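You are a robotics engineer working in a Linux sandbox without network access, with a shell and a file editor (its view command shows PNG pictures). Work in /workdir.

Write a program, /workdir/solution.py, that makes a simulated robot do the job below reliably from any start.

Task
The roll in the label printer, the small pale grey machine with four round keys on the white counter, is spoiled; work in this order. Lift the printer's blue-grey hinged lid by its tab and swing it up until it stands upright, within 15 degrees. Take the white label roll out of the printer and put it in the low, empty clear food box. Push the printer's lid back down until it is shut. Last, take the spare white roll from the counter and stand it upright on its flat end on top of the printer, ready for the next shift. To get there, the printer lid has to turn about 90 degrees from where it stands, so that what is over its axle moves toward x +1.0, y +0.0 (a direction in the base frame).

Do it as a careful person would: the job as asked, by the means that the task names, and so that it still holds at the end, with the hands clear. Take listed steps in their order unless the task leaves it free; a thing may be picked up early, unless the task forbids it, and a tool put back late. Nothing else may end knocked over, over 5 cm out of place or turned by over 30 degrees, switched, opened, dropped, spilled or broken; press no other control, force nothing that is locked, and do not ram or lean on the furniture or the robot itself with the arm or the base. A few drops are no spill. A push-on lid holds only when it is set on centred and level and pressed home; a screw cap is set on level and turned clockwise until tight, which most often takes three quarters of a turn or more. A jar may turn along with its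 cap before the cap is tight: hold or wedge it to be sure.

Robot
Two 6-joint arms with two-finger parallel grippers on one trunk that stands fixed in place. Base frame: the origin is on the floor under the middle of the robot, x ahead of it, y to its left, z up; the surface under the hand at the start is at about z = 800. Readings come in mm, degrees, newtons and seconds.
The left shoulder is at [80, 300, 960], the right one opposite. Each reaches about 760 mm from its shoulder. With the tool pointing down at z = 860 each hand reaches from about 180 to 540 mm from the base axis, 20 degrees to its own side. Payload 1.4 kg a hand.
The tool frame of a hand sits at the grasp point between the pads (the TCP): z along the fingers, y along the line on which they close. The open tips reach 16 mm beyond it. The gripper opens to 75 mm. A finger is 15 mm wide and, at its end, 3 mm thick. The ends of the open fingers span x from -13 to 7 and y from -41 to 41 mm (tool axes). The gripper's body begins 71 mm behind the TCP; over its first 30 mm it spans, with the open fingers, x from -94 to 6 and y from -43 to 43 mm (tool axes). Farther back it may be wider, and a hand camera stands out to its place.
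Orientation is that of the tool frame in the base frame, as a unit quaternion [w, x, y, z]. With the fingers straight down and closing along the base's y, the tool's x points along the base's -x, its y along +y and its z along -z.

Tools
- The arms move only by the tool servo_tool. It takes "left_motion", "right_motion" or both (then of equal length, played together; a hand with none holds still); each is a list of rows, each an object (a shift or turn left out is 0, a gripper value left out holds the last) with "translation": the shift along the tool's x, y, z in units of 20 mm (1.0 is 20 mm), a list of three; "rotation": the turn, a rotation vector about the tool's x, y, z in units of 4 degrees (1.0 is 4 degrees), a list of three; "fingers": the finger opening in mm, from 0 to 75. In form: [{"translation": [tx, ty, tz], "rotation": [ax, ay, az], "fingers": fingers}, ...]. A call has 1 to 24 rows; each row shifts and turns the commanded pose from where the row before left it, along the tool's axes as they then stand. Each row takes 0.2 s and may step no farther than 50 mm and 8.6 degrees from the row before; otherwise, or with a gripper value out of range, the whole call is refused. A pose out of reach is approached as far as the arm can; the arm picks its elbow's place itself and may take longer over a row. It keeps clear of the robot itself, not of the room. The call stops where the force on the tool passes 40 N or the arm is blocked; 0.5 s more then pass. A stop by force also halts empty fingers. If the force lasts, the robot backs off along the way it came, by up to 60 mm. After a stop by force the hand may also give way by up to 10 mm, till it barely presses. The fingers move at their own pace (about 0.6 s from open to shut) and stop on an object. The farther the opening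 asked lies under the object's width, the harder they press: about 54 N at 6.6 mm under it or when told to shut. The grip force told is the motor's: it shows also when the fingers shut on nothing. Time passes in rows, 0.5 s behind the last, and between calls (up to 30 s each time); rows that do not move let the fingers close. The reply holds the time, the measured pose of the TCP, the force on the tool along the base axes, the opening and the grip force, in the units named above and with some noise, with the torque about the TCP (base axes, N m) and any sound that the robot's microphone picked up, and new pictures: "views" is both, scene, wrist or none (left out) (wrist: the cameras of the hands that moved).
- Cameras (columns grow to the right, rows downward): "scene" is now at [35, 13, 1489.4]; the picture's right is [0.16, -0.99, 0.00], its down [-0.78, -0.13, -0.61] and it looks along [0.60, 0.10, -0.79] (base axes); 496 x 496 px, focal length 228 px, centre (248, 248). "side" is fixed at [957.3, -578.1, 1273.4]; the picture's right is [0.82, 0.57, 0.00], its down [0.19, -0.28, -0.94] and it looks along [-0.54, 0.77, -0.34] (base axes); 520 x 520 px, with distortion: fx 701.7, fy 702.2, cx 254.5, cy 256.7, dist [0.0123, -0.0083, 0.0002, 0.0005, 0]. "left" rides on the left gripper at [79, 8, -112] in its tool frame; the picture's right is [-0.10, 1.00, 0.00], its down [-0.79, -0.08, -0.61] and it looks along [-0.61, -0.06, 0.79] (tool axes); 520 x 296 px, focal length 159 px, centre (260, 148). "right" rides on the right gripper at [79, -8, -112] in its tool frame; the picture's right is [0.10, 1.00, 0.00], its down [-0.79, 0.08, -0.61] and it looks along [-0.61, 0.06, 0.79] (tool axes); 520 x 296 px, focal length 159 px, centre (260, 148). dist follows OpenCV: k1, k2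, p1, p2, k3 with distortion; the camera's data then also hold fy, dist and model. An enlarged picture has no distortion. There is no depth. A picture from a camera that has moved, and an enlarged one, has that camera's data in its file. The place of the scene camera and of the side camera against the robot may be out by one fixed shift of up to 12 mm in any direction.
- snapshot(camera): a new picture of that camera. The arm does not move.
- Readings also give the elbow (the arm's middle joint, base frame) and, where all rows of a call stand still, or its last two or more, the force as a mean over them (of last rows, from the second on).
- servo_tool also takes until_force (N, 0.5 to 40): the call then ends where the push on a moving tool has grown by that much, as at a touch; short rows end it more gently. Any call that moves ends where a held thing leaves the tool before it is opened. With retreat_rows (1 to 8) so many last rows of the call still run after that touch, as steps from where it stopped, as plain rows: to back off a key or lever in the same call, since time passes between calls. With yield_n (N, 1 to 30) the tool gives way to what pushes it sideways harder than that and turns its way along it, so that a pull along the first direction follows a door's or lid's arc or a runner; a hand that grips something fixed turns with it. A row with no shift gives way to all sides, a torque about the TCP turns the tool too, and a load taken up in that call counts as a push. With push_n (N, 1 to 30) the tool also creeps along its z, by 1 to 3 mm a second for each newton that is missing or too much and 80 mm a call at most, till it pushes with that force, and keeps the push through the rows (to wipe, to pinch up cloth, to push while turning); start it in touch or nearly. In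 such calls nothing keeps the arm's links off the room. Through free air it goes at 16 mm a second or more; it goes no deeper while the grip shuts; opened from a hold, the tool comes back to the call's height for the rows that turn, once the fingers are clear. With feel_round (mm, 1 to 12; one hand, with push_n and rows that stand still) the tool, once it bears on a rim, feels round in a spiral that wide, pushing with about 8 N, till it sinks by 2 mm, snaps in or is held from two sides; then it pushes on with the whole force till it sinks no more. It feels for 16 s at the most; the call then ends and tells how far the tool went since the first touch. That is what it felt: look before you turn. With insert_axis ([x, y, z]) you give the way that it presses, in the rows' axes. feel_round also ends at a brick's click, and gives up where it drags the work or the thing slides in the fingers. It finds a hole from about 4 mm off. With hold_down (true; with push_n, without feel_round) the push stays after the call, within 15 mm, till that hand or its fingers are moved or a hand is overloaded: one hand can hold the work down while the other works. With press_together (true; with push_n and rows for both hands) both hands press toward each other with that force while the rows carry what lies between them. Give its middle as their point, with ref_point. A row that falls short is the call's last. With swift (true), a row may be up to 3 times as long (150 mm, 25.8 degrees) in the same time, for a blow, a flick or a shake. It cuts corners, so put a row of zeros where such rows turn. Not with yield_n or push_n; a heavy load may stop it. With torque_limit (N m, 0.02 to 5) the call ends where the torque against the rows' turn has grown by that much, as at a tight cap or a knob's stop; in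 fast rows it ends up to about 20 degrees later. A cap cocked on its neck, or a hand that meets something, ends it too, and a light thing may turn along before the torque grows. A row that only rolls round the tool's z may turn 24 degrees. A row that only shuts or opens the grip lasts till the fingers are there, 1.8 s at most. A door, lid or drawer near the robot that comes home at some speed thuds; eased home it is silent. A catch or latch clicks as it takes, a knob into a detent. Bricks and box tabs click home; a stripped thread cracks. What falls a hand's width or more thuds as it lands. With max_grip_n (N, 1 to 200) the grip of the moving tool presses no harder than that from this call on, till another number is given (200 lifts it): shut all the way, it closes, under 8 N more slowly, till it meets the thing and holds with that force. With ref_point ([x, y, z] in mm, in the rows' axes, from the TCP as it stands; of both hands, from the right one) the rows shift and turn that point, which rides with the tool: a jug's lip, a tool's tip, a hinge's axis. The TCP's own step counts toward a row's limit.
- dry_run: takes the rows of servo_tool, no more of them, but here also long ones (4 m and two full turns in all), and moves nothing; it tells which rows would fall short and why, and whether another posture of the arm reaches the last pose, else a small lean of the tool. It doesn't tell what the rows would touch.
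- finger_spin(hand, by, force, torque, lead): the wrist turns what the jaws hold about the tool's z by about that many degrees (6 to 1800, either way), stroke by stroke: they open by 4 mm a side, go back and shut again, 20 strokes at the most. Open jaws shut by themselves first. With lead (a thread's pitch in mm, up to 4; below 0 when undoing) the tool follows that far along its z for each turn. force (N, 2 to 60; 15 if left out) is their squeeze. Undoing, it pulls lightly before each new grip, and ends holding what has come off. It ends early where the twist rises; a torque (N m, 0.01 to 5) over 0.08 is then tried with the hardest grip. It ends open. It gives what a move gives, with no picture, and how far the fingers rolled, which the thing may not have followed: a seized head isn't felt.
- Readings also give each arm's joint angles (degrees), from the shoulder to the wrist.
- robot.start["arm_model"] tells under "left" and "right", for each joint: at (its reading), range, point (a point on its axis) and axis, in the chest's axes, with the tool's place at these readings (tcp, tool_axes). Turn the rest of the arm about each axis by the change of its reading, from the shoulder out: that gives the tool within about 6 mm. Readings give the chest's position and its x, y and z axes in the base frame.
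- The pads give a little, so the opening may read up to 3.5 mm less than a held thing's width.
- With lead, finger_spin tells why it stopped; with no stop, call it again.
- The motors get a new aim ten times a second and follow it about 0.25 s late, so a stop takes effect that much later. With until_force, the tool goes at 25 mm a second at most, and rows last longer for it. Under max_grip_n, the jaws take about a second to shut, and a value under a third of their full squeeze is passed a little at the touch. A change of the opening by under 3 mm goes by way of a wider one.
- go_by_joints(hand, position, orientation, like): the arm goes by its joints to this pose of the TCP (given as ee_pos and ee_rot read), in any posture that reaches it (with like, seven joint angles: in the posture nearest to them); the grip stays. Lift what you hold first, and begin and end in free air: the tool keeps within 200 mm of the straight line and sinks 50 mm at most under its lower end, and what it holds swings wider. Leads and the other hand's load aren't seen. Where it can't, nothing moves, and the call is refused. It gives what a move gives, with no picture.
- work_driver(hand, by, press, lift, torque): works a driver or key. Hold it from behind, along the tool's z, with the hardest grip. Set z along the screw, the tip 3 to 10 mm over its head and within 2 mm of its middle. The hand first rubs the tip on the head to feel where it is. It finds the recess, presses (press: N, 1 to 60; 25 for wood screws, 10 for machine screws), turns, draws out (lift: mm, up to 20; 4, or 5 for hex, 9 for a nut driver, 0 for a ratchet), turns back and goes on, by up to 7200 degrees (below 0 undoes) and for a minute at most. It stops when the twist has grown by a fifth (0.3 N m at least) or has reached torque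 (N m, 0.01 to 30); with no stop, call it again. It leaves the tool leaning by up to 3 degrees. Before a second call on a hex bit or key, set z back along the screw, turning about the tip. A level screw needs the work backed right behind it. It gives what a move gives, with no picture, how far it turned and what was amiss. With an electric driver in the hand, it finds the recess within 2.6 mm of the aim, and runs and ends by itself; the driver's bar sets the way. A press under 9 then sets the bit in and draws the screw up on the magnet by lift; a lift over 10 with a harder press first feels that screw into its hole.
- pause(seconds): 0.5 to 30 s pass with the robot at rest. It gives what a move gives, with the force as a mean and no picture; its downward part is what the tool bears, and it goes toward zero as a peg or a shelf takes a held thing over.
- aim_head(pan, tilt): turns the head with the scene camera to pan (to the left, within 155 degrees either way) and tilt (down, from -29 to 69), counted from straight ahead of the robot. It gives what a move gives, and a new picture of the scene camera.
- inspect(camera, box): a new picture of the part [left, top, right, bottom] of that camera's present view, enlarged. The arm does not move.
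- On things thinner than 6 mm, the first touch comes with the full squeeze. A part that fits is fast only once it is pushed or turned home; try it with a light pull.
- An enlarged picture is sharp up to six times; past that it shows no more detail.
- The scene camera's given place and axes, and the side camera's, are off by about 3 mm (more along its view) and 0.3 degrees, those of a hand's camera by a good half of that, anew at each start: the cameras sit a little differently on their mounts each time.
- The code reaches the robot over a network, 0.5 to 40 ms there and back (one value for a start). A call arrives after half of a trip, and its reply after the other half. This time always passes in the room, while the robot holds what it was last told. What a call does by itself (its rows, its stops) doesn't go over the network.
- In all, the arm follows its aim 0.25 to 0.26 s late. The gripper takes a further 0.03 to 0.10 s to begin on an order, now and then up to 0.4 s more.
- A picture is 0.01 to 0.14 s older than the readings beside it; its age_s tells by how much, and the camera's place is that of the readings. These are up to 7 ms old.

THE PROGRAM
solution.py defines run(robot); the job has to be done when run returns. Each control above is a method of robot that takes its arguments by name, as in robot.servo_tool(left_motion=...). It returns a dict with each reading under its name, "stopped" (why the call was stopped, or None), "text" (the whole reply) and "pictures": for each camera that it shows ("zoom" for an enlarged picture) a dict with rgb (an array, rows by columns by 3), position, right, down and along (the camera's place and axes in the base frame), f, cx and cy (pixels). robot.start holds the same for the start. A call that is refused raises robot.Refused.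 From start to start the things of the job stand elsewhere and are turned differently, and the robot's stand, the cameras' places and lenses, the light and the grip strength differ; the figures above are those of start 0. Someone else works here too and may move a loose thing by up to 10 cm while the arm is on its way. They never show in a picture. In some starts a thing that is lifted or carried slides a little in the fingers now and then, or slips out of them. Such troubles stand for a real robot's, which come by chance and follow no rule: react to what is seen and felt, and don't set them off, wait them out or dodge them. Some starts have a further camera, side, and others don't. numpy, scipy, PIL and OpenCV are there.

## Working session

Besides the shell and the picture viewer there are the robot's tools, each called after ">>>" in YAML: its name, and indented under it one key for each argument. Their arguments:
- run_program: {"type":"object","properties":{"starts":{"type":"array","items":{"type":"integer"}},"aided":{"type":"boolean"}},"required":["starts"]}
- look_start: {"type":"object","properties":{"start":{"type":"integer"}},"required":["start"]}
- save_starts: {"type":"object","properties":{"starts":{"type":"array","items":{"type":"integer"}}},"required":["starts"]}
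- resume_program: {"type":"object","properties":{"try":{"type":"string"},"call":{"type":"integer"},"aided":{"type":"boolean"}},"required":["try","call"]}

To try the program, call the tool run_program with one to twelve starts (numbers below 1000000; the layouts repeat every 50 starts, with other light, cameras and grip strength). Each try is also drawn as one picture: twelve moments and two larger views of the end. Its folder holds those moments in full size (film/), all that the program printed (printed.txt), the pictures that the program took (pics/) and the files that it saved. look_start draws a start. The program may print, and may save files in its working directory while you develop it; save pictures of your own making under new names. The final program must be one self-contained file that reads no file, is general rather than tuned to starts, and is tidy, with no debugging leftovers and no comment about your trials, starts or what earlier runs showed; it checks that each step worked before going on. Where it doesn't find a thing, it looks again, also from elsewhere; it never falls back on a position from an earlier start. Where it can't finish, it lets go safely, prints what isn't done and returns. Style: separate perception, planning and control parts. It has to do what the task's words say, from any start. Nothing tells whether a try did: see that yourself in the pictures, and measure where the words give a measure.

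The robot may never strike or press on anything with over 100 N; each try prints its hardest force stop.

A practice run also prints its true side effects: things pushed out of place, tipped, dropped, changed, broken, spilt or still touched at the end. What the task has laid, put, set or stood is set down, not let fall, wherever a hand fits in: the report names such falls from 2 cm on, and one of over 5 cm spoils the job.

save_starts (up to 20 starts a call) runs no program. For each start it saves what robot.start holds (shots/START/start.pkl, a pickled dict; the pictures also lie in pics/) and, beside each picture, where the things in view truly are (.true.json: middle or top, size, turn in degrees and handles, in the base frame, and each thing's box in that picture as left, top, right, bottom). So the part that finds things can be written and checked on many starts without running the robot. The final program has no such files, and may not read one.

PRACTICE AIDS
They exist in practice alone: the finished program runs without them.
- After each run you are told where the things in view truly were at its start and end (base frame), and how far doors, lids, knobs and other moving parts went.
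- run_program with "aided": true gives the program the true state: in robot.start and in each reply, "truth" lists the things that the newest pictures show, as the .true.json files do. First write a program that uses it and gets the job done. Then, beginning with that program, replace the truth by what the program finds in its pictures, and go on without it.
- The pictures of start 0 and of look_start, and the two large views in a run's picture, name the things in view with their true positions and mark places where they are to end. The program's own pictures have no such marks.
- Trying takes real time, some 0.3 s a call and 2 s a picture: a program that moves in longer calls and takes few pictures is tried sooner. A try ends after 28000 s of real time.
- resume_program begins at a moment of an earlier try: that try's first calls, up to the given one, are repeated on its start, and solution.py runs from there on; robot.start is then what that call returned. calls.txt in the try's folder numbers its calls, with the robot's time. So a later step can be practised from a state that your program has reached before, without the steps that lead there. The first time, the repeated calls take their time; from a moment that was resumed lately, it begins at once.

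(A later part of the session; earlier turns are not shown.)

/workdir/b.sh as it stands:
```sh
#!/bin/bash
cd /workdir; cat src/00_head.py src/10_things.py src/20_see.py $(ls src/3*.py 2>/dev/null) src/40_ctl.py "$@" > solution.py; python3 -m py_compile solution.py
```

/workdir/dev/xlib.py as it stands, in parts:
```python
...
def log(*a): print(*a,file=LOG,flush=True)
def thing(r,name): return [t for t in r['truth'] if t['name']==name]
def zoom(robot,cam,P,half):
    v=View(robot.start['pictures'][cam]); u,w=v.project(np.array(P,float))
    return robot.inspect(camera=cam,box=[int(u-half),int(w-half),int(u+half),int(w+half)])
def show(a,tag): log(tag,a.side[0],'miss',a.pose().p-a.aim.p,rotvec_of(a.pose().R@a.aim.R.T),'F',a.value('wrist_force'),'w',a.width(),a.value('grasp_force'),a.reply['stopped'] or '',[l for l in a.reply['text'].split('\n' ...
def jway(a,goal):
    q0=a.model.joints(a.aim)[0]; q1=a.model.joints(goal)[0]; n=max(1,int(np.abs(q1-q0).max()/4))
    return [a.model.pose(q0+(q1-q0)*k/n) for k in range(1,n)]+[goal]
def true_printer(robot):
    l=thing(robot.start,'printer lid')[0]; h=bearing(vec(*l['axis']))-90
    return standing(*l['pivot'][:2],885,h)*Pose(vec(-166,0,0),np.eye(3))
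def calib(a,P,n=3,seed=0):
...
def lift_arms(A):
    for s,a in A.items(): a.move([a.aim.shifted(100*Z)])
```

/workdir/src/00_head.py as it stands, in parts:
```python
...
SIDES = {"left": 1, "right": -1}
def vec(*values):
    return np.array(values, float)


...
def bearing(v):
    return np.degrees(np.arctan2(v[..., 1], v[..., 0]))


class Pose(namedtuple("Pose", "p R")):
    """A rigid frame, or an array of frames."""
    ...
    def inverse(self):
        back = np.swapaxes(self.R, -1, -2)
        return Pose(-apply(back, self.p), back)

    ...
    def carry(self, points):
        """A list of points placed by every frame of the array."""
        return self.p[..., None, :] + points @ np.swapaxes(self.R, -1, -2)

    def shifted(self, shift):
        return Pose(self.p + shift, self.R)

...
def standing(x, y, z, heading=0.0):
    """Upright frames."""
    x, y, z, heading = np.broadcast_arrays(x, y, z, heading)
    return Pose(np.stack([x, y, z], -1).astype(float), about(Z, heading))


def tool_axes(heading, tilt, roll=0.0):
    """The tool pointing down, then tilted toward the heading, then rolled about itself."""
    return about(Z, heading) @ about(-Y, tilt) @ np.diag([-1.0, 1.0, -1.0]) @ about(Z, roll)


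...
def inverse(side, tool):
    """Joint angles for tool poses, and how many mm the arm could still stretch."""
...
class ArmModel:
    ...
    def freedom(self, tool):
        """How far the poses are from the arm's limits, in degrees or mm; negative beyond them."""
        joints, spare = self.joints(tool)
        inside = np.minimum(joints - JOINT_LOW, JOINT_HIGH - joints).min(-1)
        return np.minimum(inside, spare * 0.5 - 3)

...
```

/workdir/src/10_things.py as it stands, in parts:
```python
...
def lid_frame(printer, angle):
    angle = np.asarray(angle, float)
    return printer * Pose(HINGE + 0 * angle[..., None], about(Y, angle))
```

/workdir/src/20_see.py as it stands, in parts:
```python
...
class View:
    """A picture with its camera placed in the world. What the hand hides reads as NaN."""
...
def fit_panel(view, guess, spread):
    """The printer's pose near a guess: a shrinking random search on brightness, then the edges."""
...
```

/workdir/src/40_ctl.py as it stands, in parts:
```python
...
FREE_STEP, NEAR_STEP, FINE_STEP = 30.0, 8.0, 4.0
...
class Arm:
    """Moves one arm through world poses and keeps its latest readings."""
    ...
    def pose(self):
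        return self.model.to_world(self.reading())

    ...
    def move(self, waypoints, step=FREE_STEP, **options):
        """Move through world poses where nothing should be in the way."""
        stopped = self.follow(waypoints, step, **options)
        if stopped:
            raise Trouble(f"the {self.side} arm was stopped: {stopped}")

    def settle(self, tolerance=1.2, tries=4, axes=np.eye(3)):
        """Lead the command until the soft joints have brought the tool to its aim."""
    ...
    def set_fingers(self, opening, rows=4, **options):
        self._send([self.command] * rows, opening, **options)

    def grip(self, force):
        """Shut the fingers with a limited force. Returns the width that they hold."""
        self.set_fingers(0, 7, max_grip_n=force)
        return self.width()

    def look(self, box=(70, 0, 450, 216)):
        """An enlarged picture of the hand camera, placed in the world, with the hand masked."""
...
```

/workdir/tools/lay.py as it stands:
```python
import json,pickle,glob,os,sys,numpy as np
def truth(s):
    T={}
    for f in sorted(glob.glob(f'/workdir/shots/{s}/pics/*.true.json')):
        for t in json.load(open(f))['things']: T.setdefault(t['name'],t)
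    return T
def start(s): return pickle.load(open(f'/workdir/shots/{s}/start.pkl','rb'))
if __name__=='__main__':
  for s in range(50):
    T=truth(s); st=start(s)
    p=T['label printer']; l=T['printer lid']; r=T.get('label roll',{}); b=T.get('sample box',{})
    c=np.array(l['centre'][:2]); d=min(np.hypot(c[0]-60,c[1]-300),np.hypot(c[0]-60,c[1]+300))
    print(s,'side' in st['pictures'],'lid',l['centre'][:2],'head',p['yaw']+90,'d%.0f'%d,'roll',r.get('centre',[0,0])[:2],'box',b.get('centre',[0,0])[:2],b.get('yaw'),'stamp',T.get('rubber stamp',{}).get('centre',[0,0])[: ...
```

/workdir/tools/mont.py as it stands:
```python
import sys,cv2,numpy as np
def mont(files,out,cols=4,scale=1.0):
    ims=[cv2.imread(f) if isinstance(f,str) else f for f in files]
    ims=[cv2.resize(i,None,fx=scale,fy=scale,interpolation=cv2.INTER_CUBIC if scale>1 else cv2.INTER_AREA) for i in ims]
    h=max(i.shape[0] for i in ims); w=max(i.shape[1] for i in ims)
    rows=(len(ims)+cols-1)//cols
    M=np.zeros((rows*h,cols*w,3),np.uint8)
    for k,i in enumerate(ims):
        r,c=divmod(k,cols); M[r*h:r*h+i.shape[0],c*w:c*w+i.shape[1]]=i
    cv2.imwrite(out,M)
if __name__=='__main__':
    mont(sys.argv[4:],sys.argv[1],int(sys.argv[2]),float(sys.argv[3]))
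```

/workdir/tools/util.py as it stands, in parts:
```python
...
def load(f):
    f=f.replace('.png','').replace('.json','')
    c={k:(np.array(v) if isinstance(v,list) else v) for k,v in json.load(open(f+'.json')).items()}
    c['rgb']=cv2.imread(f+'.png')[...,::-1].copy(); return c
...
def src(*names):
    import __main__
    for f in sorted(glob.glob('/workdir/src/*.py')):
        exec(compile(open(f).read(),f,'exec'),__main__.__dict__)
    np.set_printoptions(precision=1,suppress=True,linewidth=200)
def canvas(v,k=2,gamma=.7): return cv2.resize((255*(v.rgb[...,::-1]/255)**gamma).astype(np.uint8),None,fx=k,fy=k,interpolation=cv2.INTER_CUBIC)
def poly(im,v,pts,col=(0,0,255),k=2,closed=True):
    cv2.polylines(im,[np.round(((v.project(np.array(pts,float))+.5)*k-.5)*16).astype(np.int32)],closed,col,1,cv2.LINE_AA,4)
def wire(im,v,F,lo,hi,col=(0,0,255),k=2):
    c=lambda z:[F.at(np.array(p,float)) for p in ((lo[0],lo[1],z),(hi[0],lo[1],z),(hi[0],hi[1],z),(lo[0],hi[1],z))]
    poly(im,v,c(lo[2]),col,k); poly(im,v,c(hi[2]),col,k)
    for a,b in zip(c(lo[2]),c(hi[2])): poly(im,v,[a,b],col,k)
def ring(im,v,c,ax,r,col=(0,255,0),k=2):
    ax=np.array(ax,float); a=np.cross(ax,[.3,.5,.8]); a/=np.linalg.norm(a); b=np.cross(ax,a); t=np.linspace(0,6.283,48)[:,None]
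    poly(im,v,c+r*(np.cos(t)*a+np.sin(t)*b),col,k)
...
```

```bash
cd /workdir; cat >> dev/xlib.py <<'E'
def keep(name,v,**more):
    d=dict(rgb=v.rgb.astype(np.uint8),p=v.camera.p,R=v.camera.R,f=v.focal,c=v.centre,hidden=v.hidden)
    for k,x in more.items(): d[k]=tuple(x) if isinstance(x,Pose) else x
    pickle.dump(d,open(name+'.pkl','wb'))
E
cat >> tools/util.py <<'E'

def kept(f):
    import __main__ as m
    d=pickle.load(open(f,'rb'))
    v=m.View(dict(rgb=d['rgb'],position=d['p'],right=d['R'][:,0],down=d['R'][:,1],along=d['R'][:,2],f=d['f'],cx=d['c'][0]+.5,cy=d['c'][1]+.5)); v.hidden=d['hidden']
    for k in d:
        if isinstance(d[k],tuple) and len(d[k])==2 and np.shape(d[k][1])==(3,3): d[k]=m.Pose(*d[k])
    return v,d
E
cat > dev/e6.py <<'E'
def run(robot):
    A={s:Arm(robot,s) for s in SIDES}; lift_arms(A); P=true_printer(robot); a=A['left']; calib(a,P,4)
    head=bearing(P.R[:,0])
    def now(tag,half=85):
        r=zoom(robot,'side',P.at(vec(120,0,40)),half); show(a,tag); th=thing(r,'printer lid')[0]['now']; log('   lid',th); return th
    def at(th,tilt=32):
        R=tool_axes(head,tilt); return Pose(lid_frame(P,th).at(vec(-105,0,16))-R@vec(2,0,8),R)
    a.move(jway(a,at(0).shifted(40*Z))); a.settle(); a.move([at(0)],NEAR_STEP); a.settle(); th=0
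    log([a.model.freedom(at(t)) for t in (80,90,100)])
    for goal in (90,'look',94,97,100,88,86,84,82,80):
        if goal=='look':
            a.move([a.aim.shifted(-a.aim.R[:,2]*50)],NEAR_STEP); back=a.aim
            for k,(x,y,z,h,t) in enumerate([(30,0,120,0,25),(70,0,70,0,15),(70,30,50,-35,25),(80,-20,60,20,10)]):
                R=tool_axes(head+h,t); a.move(jway(a,Pose(P.at(vec(x,y,z)),R))); v=a.look(); keep(f'v{k}',v,P=P)
            a.move(jway(a,Pose(vec(380,300,1040),tool_axes(0,25))))
            zoom(robot,'scene',P.at(vec(100,0,0)),45); r=zoom(robot,'scene',P.at(vec(110,0,-30)),28); log([t for t in r['truth'] if 'roll' in t['name'] or 'lid' in t['name']]); log(P)
            a.move(jway(a,back)); continue
        a.move([at(th)],NEAR_STEP); a.settle(); a.grip(12)
        a.move([at(t) for t in np.linspace(th,goal,int(abs(goal-th)/4)+2)],NEAR_STEP); a.settle(); now('held %d'%goal)
        a.trim=np.zeros(3); a.aim=a.pose(); a.move([a.aim],FINE_STEP); now('relaxed')
        a.set_fingers(75); robot.pause(seconds=3); th=now('open')
        if th<60: break
E
./b.sh dev/xlib.py dev/e6.py
```

```text
(no output)
```

>>> run_program:
  starts: [46]
  aided: true

```text
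start 46: the program ran to its end; ended at 192 s after 140 calls; force stops 0; side effects: none; picture: runs/010_start46/film.png
truly, at the start (base frame, mm): printer lid middle [477.0, 52.0, 889.0], turned to -0.0 degrees (shut 0.0, open 105.0); sample box middle [484.0, 313.0, 830.0], turned 152.0 degrees; label roll middle [354.0, -245.0, 829.0], turned -108.0 degrees; label printer middle [413.0, 48.0, 842.0], turned -87.0 degrees; biscuit price key middle [350.0, 102.0, 887.0], slid to -0.0 (shut 0.0, open 2.0); ink pad middle [600.0, -330.0, 808.0], turned -90.0 degrees; rusk price key middle [352.0, 64.0, 887.0], slid to -0.0 (shut 0.0, open 2.0); rubber stamp middle [600.0, -190.0, 839.0], turned -90.0 degrees; sweets price key middle [354.0, 27.0, 887.0], slid to -0.0 (shut 0.0, open 2.0); print key middle [356.0, -11.0, 887.0], slid to -0.0 (shut 0.0, open 2.0); shop scale tare button middle [696.0, 260.0, 864.0], slid to -0.0 (shut 0.0, open 2.0); left counter drawer middle [520.0, 160.0, 645.0], slid to 0.0 (shut 0.0, open 380.0); old price card middle [697.0, -340.0, 800.0], turned -90.0 degrees; empty roll core middle [675.0, -145.0, 808.0], turned -150.0 degrees; right counter drawer middle [520.0, -520.0, 645.0], slid to 0.0 (shut 0.0, open 380.0); label printer cord middle [651.0, -65.0, 813.0]
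truly, at the end (base frame, mm): printer lid middle [477.0, 51.0, 889.0], turned to -0.0 degrees (shut 0.0, open 105.0); sample box middle [484.0, 313.0, 830.0], turned 152.0 degrees; label roll middle [354.0, -245.0, 829.0], turned -108.0 degrees; label printer middle [413.0, 48.0, 842.0], turned -87.0 degrees; rusk price key middle [353.0, 64.0, 887.0], slid to -0.0 (shut 0.0, open 2.0); sweets price key middle [354.0, 27.0, 887.0], slid to -0.0 (shut 0.0, open 2.0); biscuit price key middle [351.0, 102.0, 887.0], slid to -0.0 (shut 0.0, open 2.0); print key middle [356.0, -11.0, 887.0], slid to -0.0 (shut 0.0, open 2.0); label printer cord middle [651.0, -65.0, 813.0]; ink pad middle [600.0, -330.0, 808.0], turned -90.0 degrees; rubber stamp middle [600.0, -190.0, 839.0], turned -90.0 degrees; shop scale tare button middle [696.0, 260.0, 864.0], slid to -0.0 (shut 0.0, open 2.0); empty roll core middle [675.0, -145.0, 808.0], turned -150.0 degrees; label printer plug middle [820.0, -50.0, 821.0], turned -90.0 degrees; old price card middle [697.0, -340.0, 800.0], turned -90.0 degrees; left counter drawer middle [520.0, 160.0, 645.0], slid to 0.0 (shut 0.0, open 380.0)
truly, parts that move: printer lid turns from 0 (shut) to 105 (open) degrees: -0 at the start, -0 to 94.5 on the way, -0 at the end; biscuit price key slides from 0 (shut) to 2 (open) mm: -0 at the start, -0 to -0 on the way, -0 at the end; rusk price key slides from 0 (shut) to 2 (open) mm: -0 at the start, -0 to -0 on the way, -0 at the end; sweets price key slides from 0 (shut) to 2 (open) mm: -0 at the start, -0 to -0 on the way, -0 at the end; print key slides from 0 (shut) to 2 (open) mm: -0 at the start, -0 to -0 on the way, -0 at the end; shop scale tare button slides from 0 (shut) to 2 (open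) mm: -0 at the start, -0 to -0 on the way, -0 at the end; left counter drawer slides from 0 (shut) to 380 (open) mm: 0 at the start, 0 to 0 on the way, 0 at the end; right counter drawer slides from 0 (shut) to 380 (open) mm: 0 at the start, 0 to 0 on the way, 0 at the end
```

```bash
cd /workdir; cat runs/010_start46/log.txt
```

```text
cal 0.891156462585034 [ 6.9  3.5 -4.9]
cal 0.9651162790697675 [-3.6 -1.8  0.8]
cal 0.9894736842105263 [0.3 1.6 1.2]
cal 0.9721254355400697 [-2.  -1.9  1. ]
[np.float64(0.10689882710667575), np.float64(-5.985731100532803), np.float64(-11.26731238202126)]
held 90 l miss [-0.6  2.  -0.8] [ 0.4 -1.4  0.4] F [-2.3, 0.4, 0.3] w 49.8 9.9  []
   lid 88.6
relaxed l miss [-6.3  5.5 -8.7] [0.3 0.3 0.1] F [11.8, -6.7, 3.6] w 50.0 10.7  []
   lid 88.0
open l miss [-6.4  4.9 -5.4] [-0.  -0.3  0.1] F [5.6, -3.9, 2.5] w 74.9 0.0  []
   lid 81.1
[{'name': 'printer lid', 'centre': [528.0, 54.0, 946.0], 'handles': [[533.0, 54.0, 993.0]], 'moves': 'turns', 'axis': [-0.05, 1.0, 0.0], 'pivot': [536.0, 54.0, 888.0], 'now': 81.1, 'shut_open': [0.0, 105.0]}, {'name': 'label roll', 'centre': [480.0, 52.0, 839.0], 'size': [54.0, 54.0, 58.0], 'yaw': 3.0, 'tilt': 90, 'foot_top_z': [812.0, 866.0]}, {'name': 'label roll', 'centre': [354.0, -245.0, 829.0], 'size': [54.0, 54.0, 58.0], 'yaw': -108.0, 'tilt': 0, 'foot_top_z': [800.0, 858.0]}, {'name': 'empty roll core', 'centre': [675.0, -145.0, 808.0], 'size': [16.0, 16.0, 58.0], 'yaw': -150.0, 'tilt': 90, 'foot_top_z': [800.0, 816.0]}]
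Pose(p=array([370.2,  45.7, 885. ]), R=array([[ 1., -0.,  0.],
       [ 0.,  1.,  0.],
       [ 0.,  0.,  1.]]))
held 94 l miss [-9.9  2.5 -5.6] [0.3 0.  0.2] F [0.5, 0.3, 0.4] w 49.8 9.7  []
   lid 88.0
relaxed l miss [-2.4  2.7  0.5] [-1.2 -2.7  0.2] F [6.8, -4.0, 4.5] w 50.0 9.7  []
   lid 87.6
open l miss [-7.   4.5 -1.6] [-0.6 -1.5  0.1] F [0.0, 0.1, -0.2] w 75.0 0.1  []
   lid 85.3
held 97 l miss [-7.2  2.9  0.5] [-0.5 -2.2  0.4] F [-2.3, 1.0, 1.7] w 49.8 14.0  []
   lid 88.7
relaxed l miss [-6.9  3.6 -8.1] [ 0.1 -0.5  0.2] F [11.3, -7.0, 6.2] w 49.8 14.9  []
   lid 87.3
open l miss [-10.1   4.8 -11.3] [ 0.  -0.2  0. ] F [4.8, -3.6, 2.4] w 74.8 0.1  []
   lid 85.6
held 100 l miss [-4.   2.8  0. ] [-1.  -3.7  0.8] F [-4.4, 2.7, -0.4] w 49.8 10.5  []
   lid 94.4
relaxed l miss [-4.7  1.8  0.5] [-0.9 -2.2  0. ] F [11.8, -7.3, 6.9] w 49.8 10.5  []
   lid 92.3
open l miss [-7.2  3.7 -4.4] [-0.5 -1.4  0.1] F [4.8, -2.0, 1.8] w 74.9 0.0  []
   lid 92.3
held 88 l miss [-2.4  0.7 -0.3] [-0.  -0.5 -0.2] F [-4.7, 2.3, -3.1] w 49.8 10.5  []
   lid 83.6
relaxed l miss [ -7.9   5.8 -11.8] [0.3 0.1 0.1] F [11.3, -7.5, 6.2] w 49.8 9.9  []
   lid 82.9
open l miss [ -8.8   6.7 -10. ] [-0.  -0.4  0.1] F [4.3, -2.4, 1.7] w 74.8 0.0  []
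   lid 79.6
held 86 l miss [-0.3 -0.3  0. ] [-0.6 -1.   0.1] F [-6.2, 3.2, -2.7] w 0.0 0.1  []
   lid -0.0
relaxed l miss [-9.3  5.2 -7.4] [-0.2 -0.4 -0. ] F [6.9, -4.3, 3.5] w 0.0 0.0  []
   lid -0.0
open l miss [-11.4   6.  -11.4] [-0.   0.1 -0. ] F [-0.1, 0.3, -1.9] w 75.0 0.0  []
   lid -0.0
```

```bash
cd /workdir; cat > /tmp/m.py <<'E'
exec(open('/workdir/tools/util.py').read()); src()
ims=[]
for k in range(4):
    v,d=kept(f'runs/010_start46/v{k}.pkl'); P=d['P']
    f=fit_panel(v,P,(4,4,3,1,1,1)); print(f.support,f.pose.p-P.p)
    if f.support>.7: P=f.pose
    im=canvas(v,1.8,.6)
    for y in (-29,29): ring(im,v,P.at(vec(110.5,y,-46)),P.R[:,1],27,k=1.8)
    wire(im,v,P,(61,-80,-46),(159,80,0),k=1.8)
    L=lid_frame(P,81.1); wire(im,v,L,(-110,-85,-3),(-2,85,1),(255,0,0),k=1.8)
    ims.append(im)
mont(ims,'view/a.png',2,1.0)
E
python3 /tmp/m.py
```

```text
1.0 [-0.1  1.7  0.4]
1.0 [ 0.3  3.3 -0.5]
0.9848484848484849 [-0.2  1.6 -0.2]
0.9438775510204082 [-0.6  2.6 -0. ]
```

View /workdir/view/a.png

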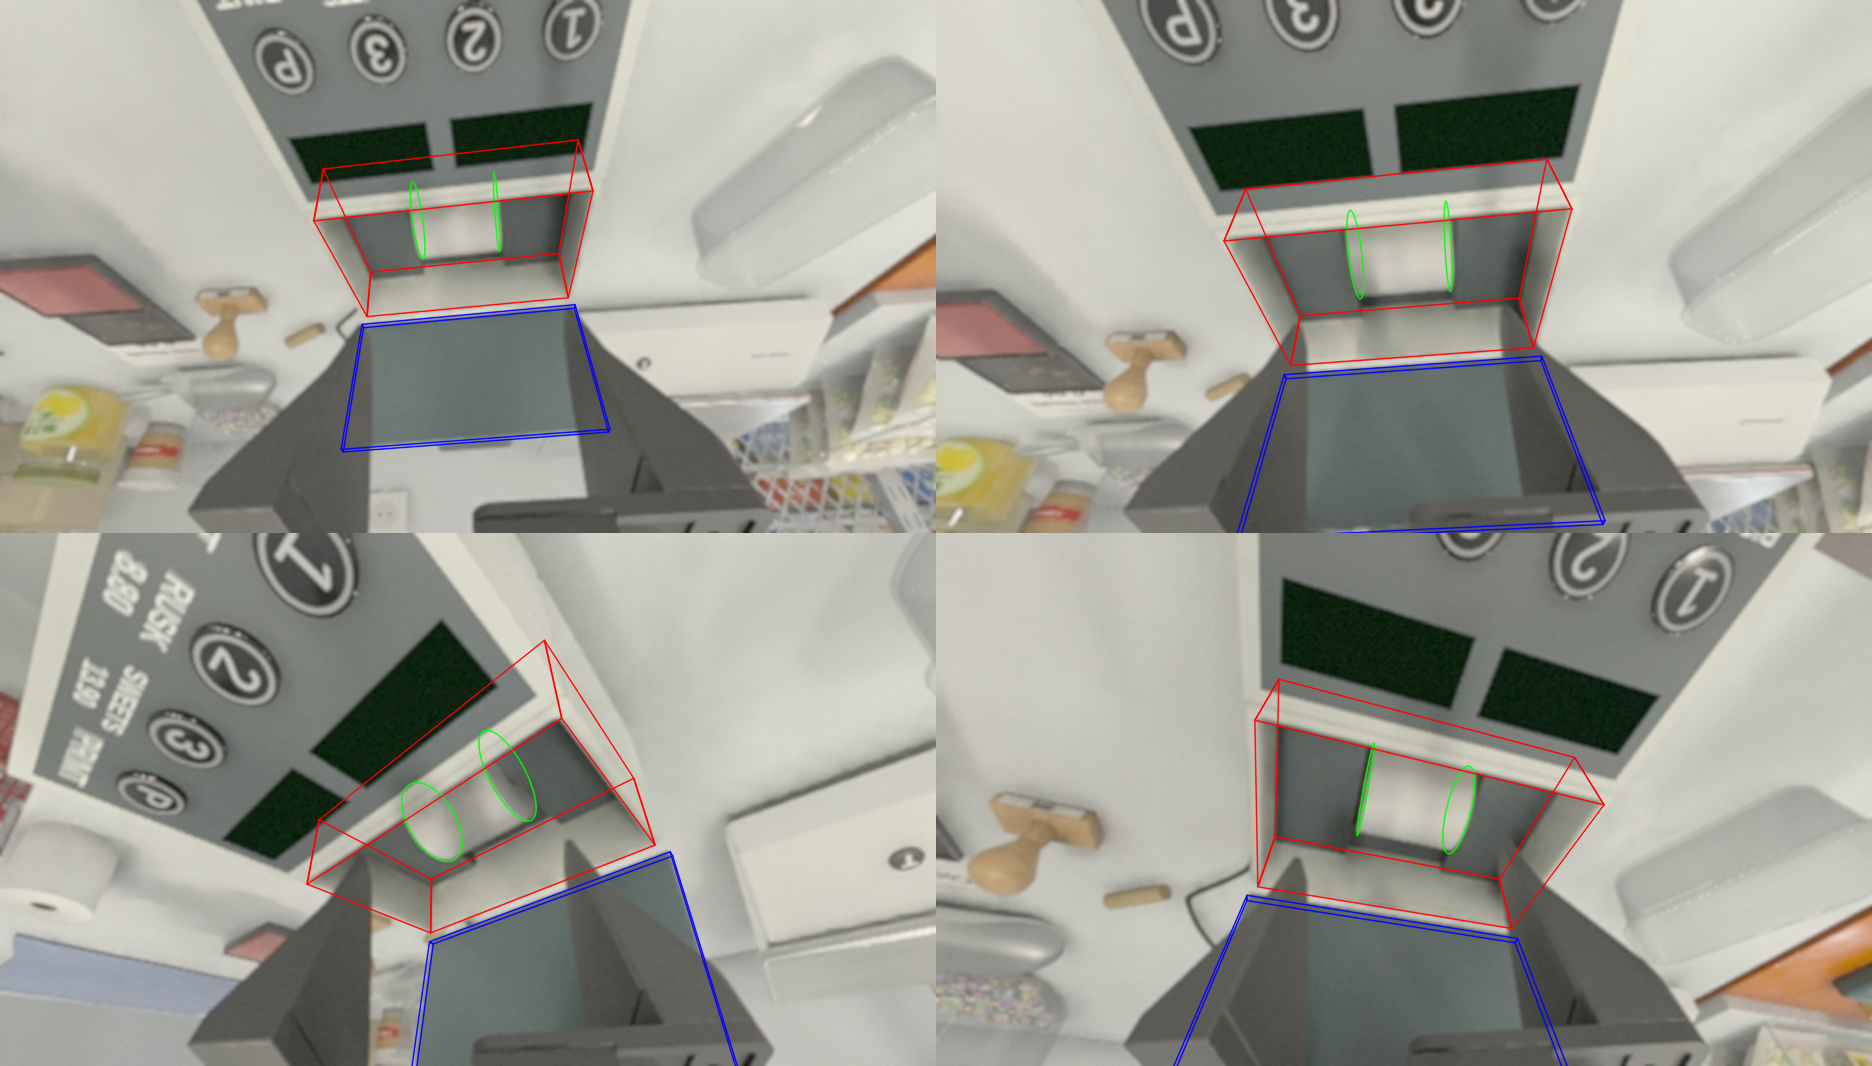

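```bash
cd /workdir; cat > /tmp/m.py <<'E'
exec(open('/workdir/tools/util.py').read()); src()
def rr(a,b,r,z):
    pts=[]
    for sx,sy,a0 in ((1,1,0),(-1,1,90),(-1,-1,180),(1,-1,270)):
        for t in np.radians(a0+np.linspace(0,90,6)): pts.append((sx*(a-r)+r*np.cos(t),sy*(b-r)+r*np.sin(t),z))
    return np.array(pts)
ims=[]
print(truth(46)['sample box'])
for f,s in (('runs/010_start46/v1.pkl',46),('runs/010_start46/v0.pkl',46)):
    v,d=kept(f); P=d['P']; ft=fit_panel(v,P,(4,4,3,1,1,1)); C=ft.pose*P.inverse()
    b=truth(s)['sample box']; B=C*standing(*b['centre'][:2],800,b['yaw'])
    k=4
    im=canvas(v,k,1.3); raw=im.copy()
    poly(im,v,B.carry(rr(81,45,14,61)),(0,0,255),k); poly(im,v,B.carry(rr(70,35,14,0)),(0,200,0),k)
    ims+= [raw[0:820,1400:],im[0:820,1400:]]
for f in ('028','042'):
    v=View(load(f'runs/008_start34/pics/{f}_zoom')); b=truth(34)['sample box']; B=standing(*b['centre'][:2],800,b['yaw'])
    k=1.3 if f=='028' else 3
    im=canvas(v,k,1.3); raw=im.copy()
    poly(im,v,B.carry(rr(81,45,14,61)),(0,0,255),k); poly(im,v,B.carry(rr(70,35,14,0)),(0,200,0),k)
    if f=='042': ims+=[raw[250:1070,750:1430],im[250:1070,750:1430]]
mont(ims,'view/a.png',4,.7)
E
python3 /tmp/m.py; ls runs/004_start4/pics | grep png | head -40
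```

```text
{'name': 'sample box', 'centre': [484.0, 313.0, 830.0], 'size': [162.0, 90.0, 61.0], 'yaw': 152.0, 'tilt': 0, 'foot_top_z': [800.0, 861.0], 'box': [238, 111, 337, 214]}
000_left.png
000_right.png
000_scene.png
000_side.png
010_scene.png
011_zoom.png
012_zoom.png
013_zoom.png
014_zoom.png
015_zoom.png
016_zoom.png
018_left.png
019_zoom.png
022_left.png
022_scene.png
023_zoom.png
024_zoom.png
```

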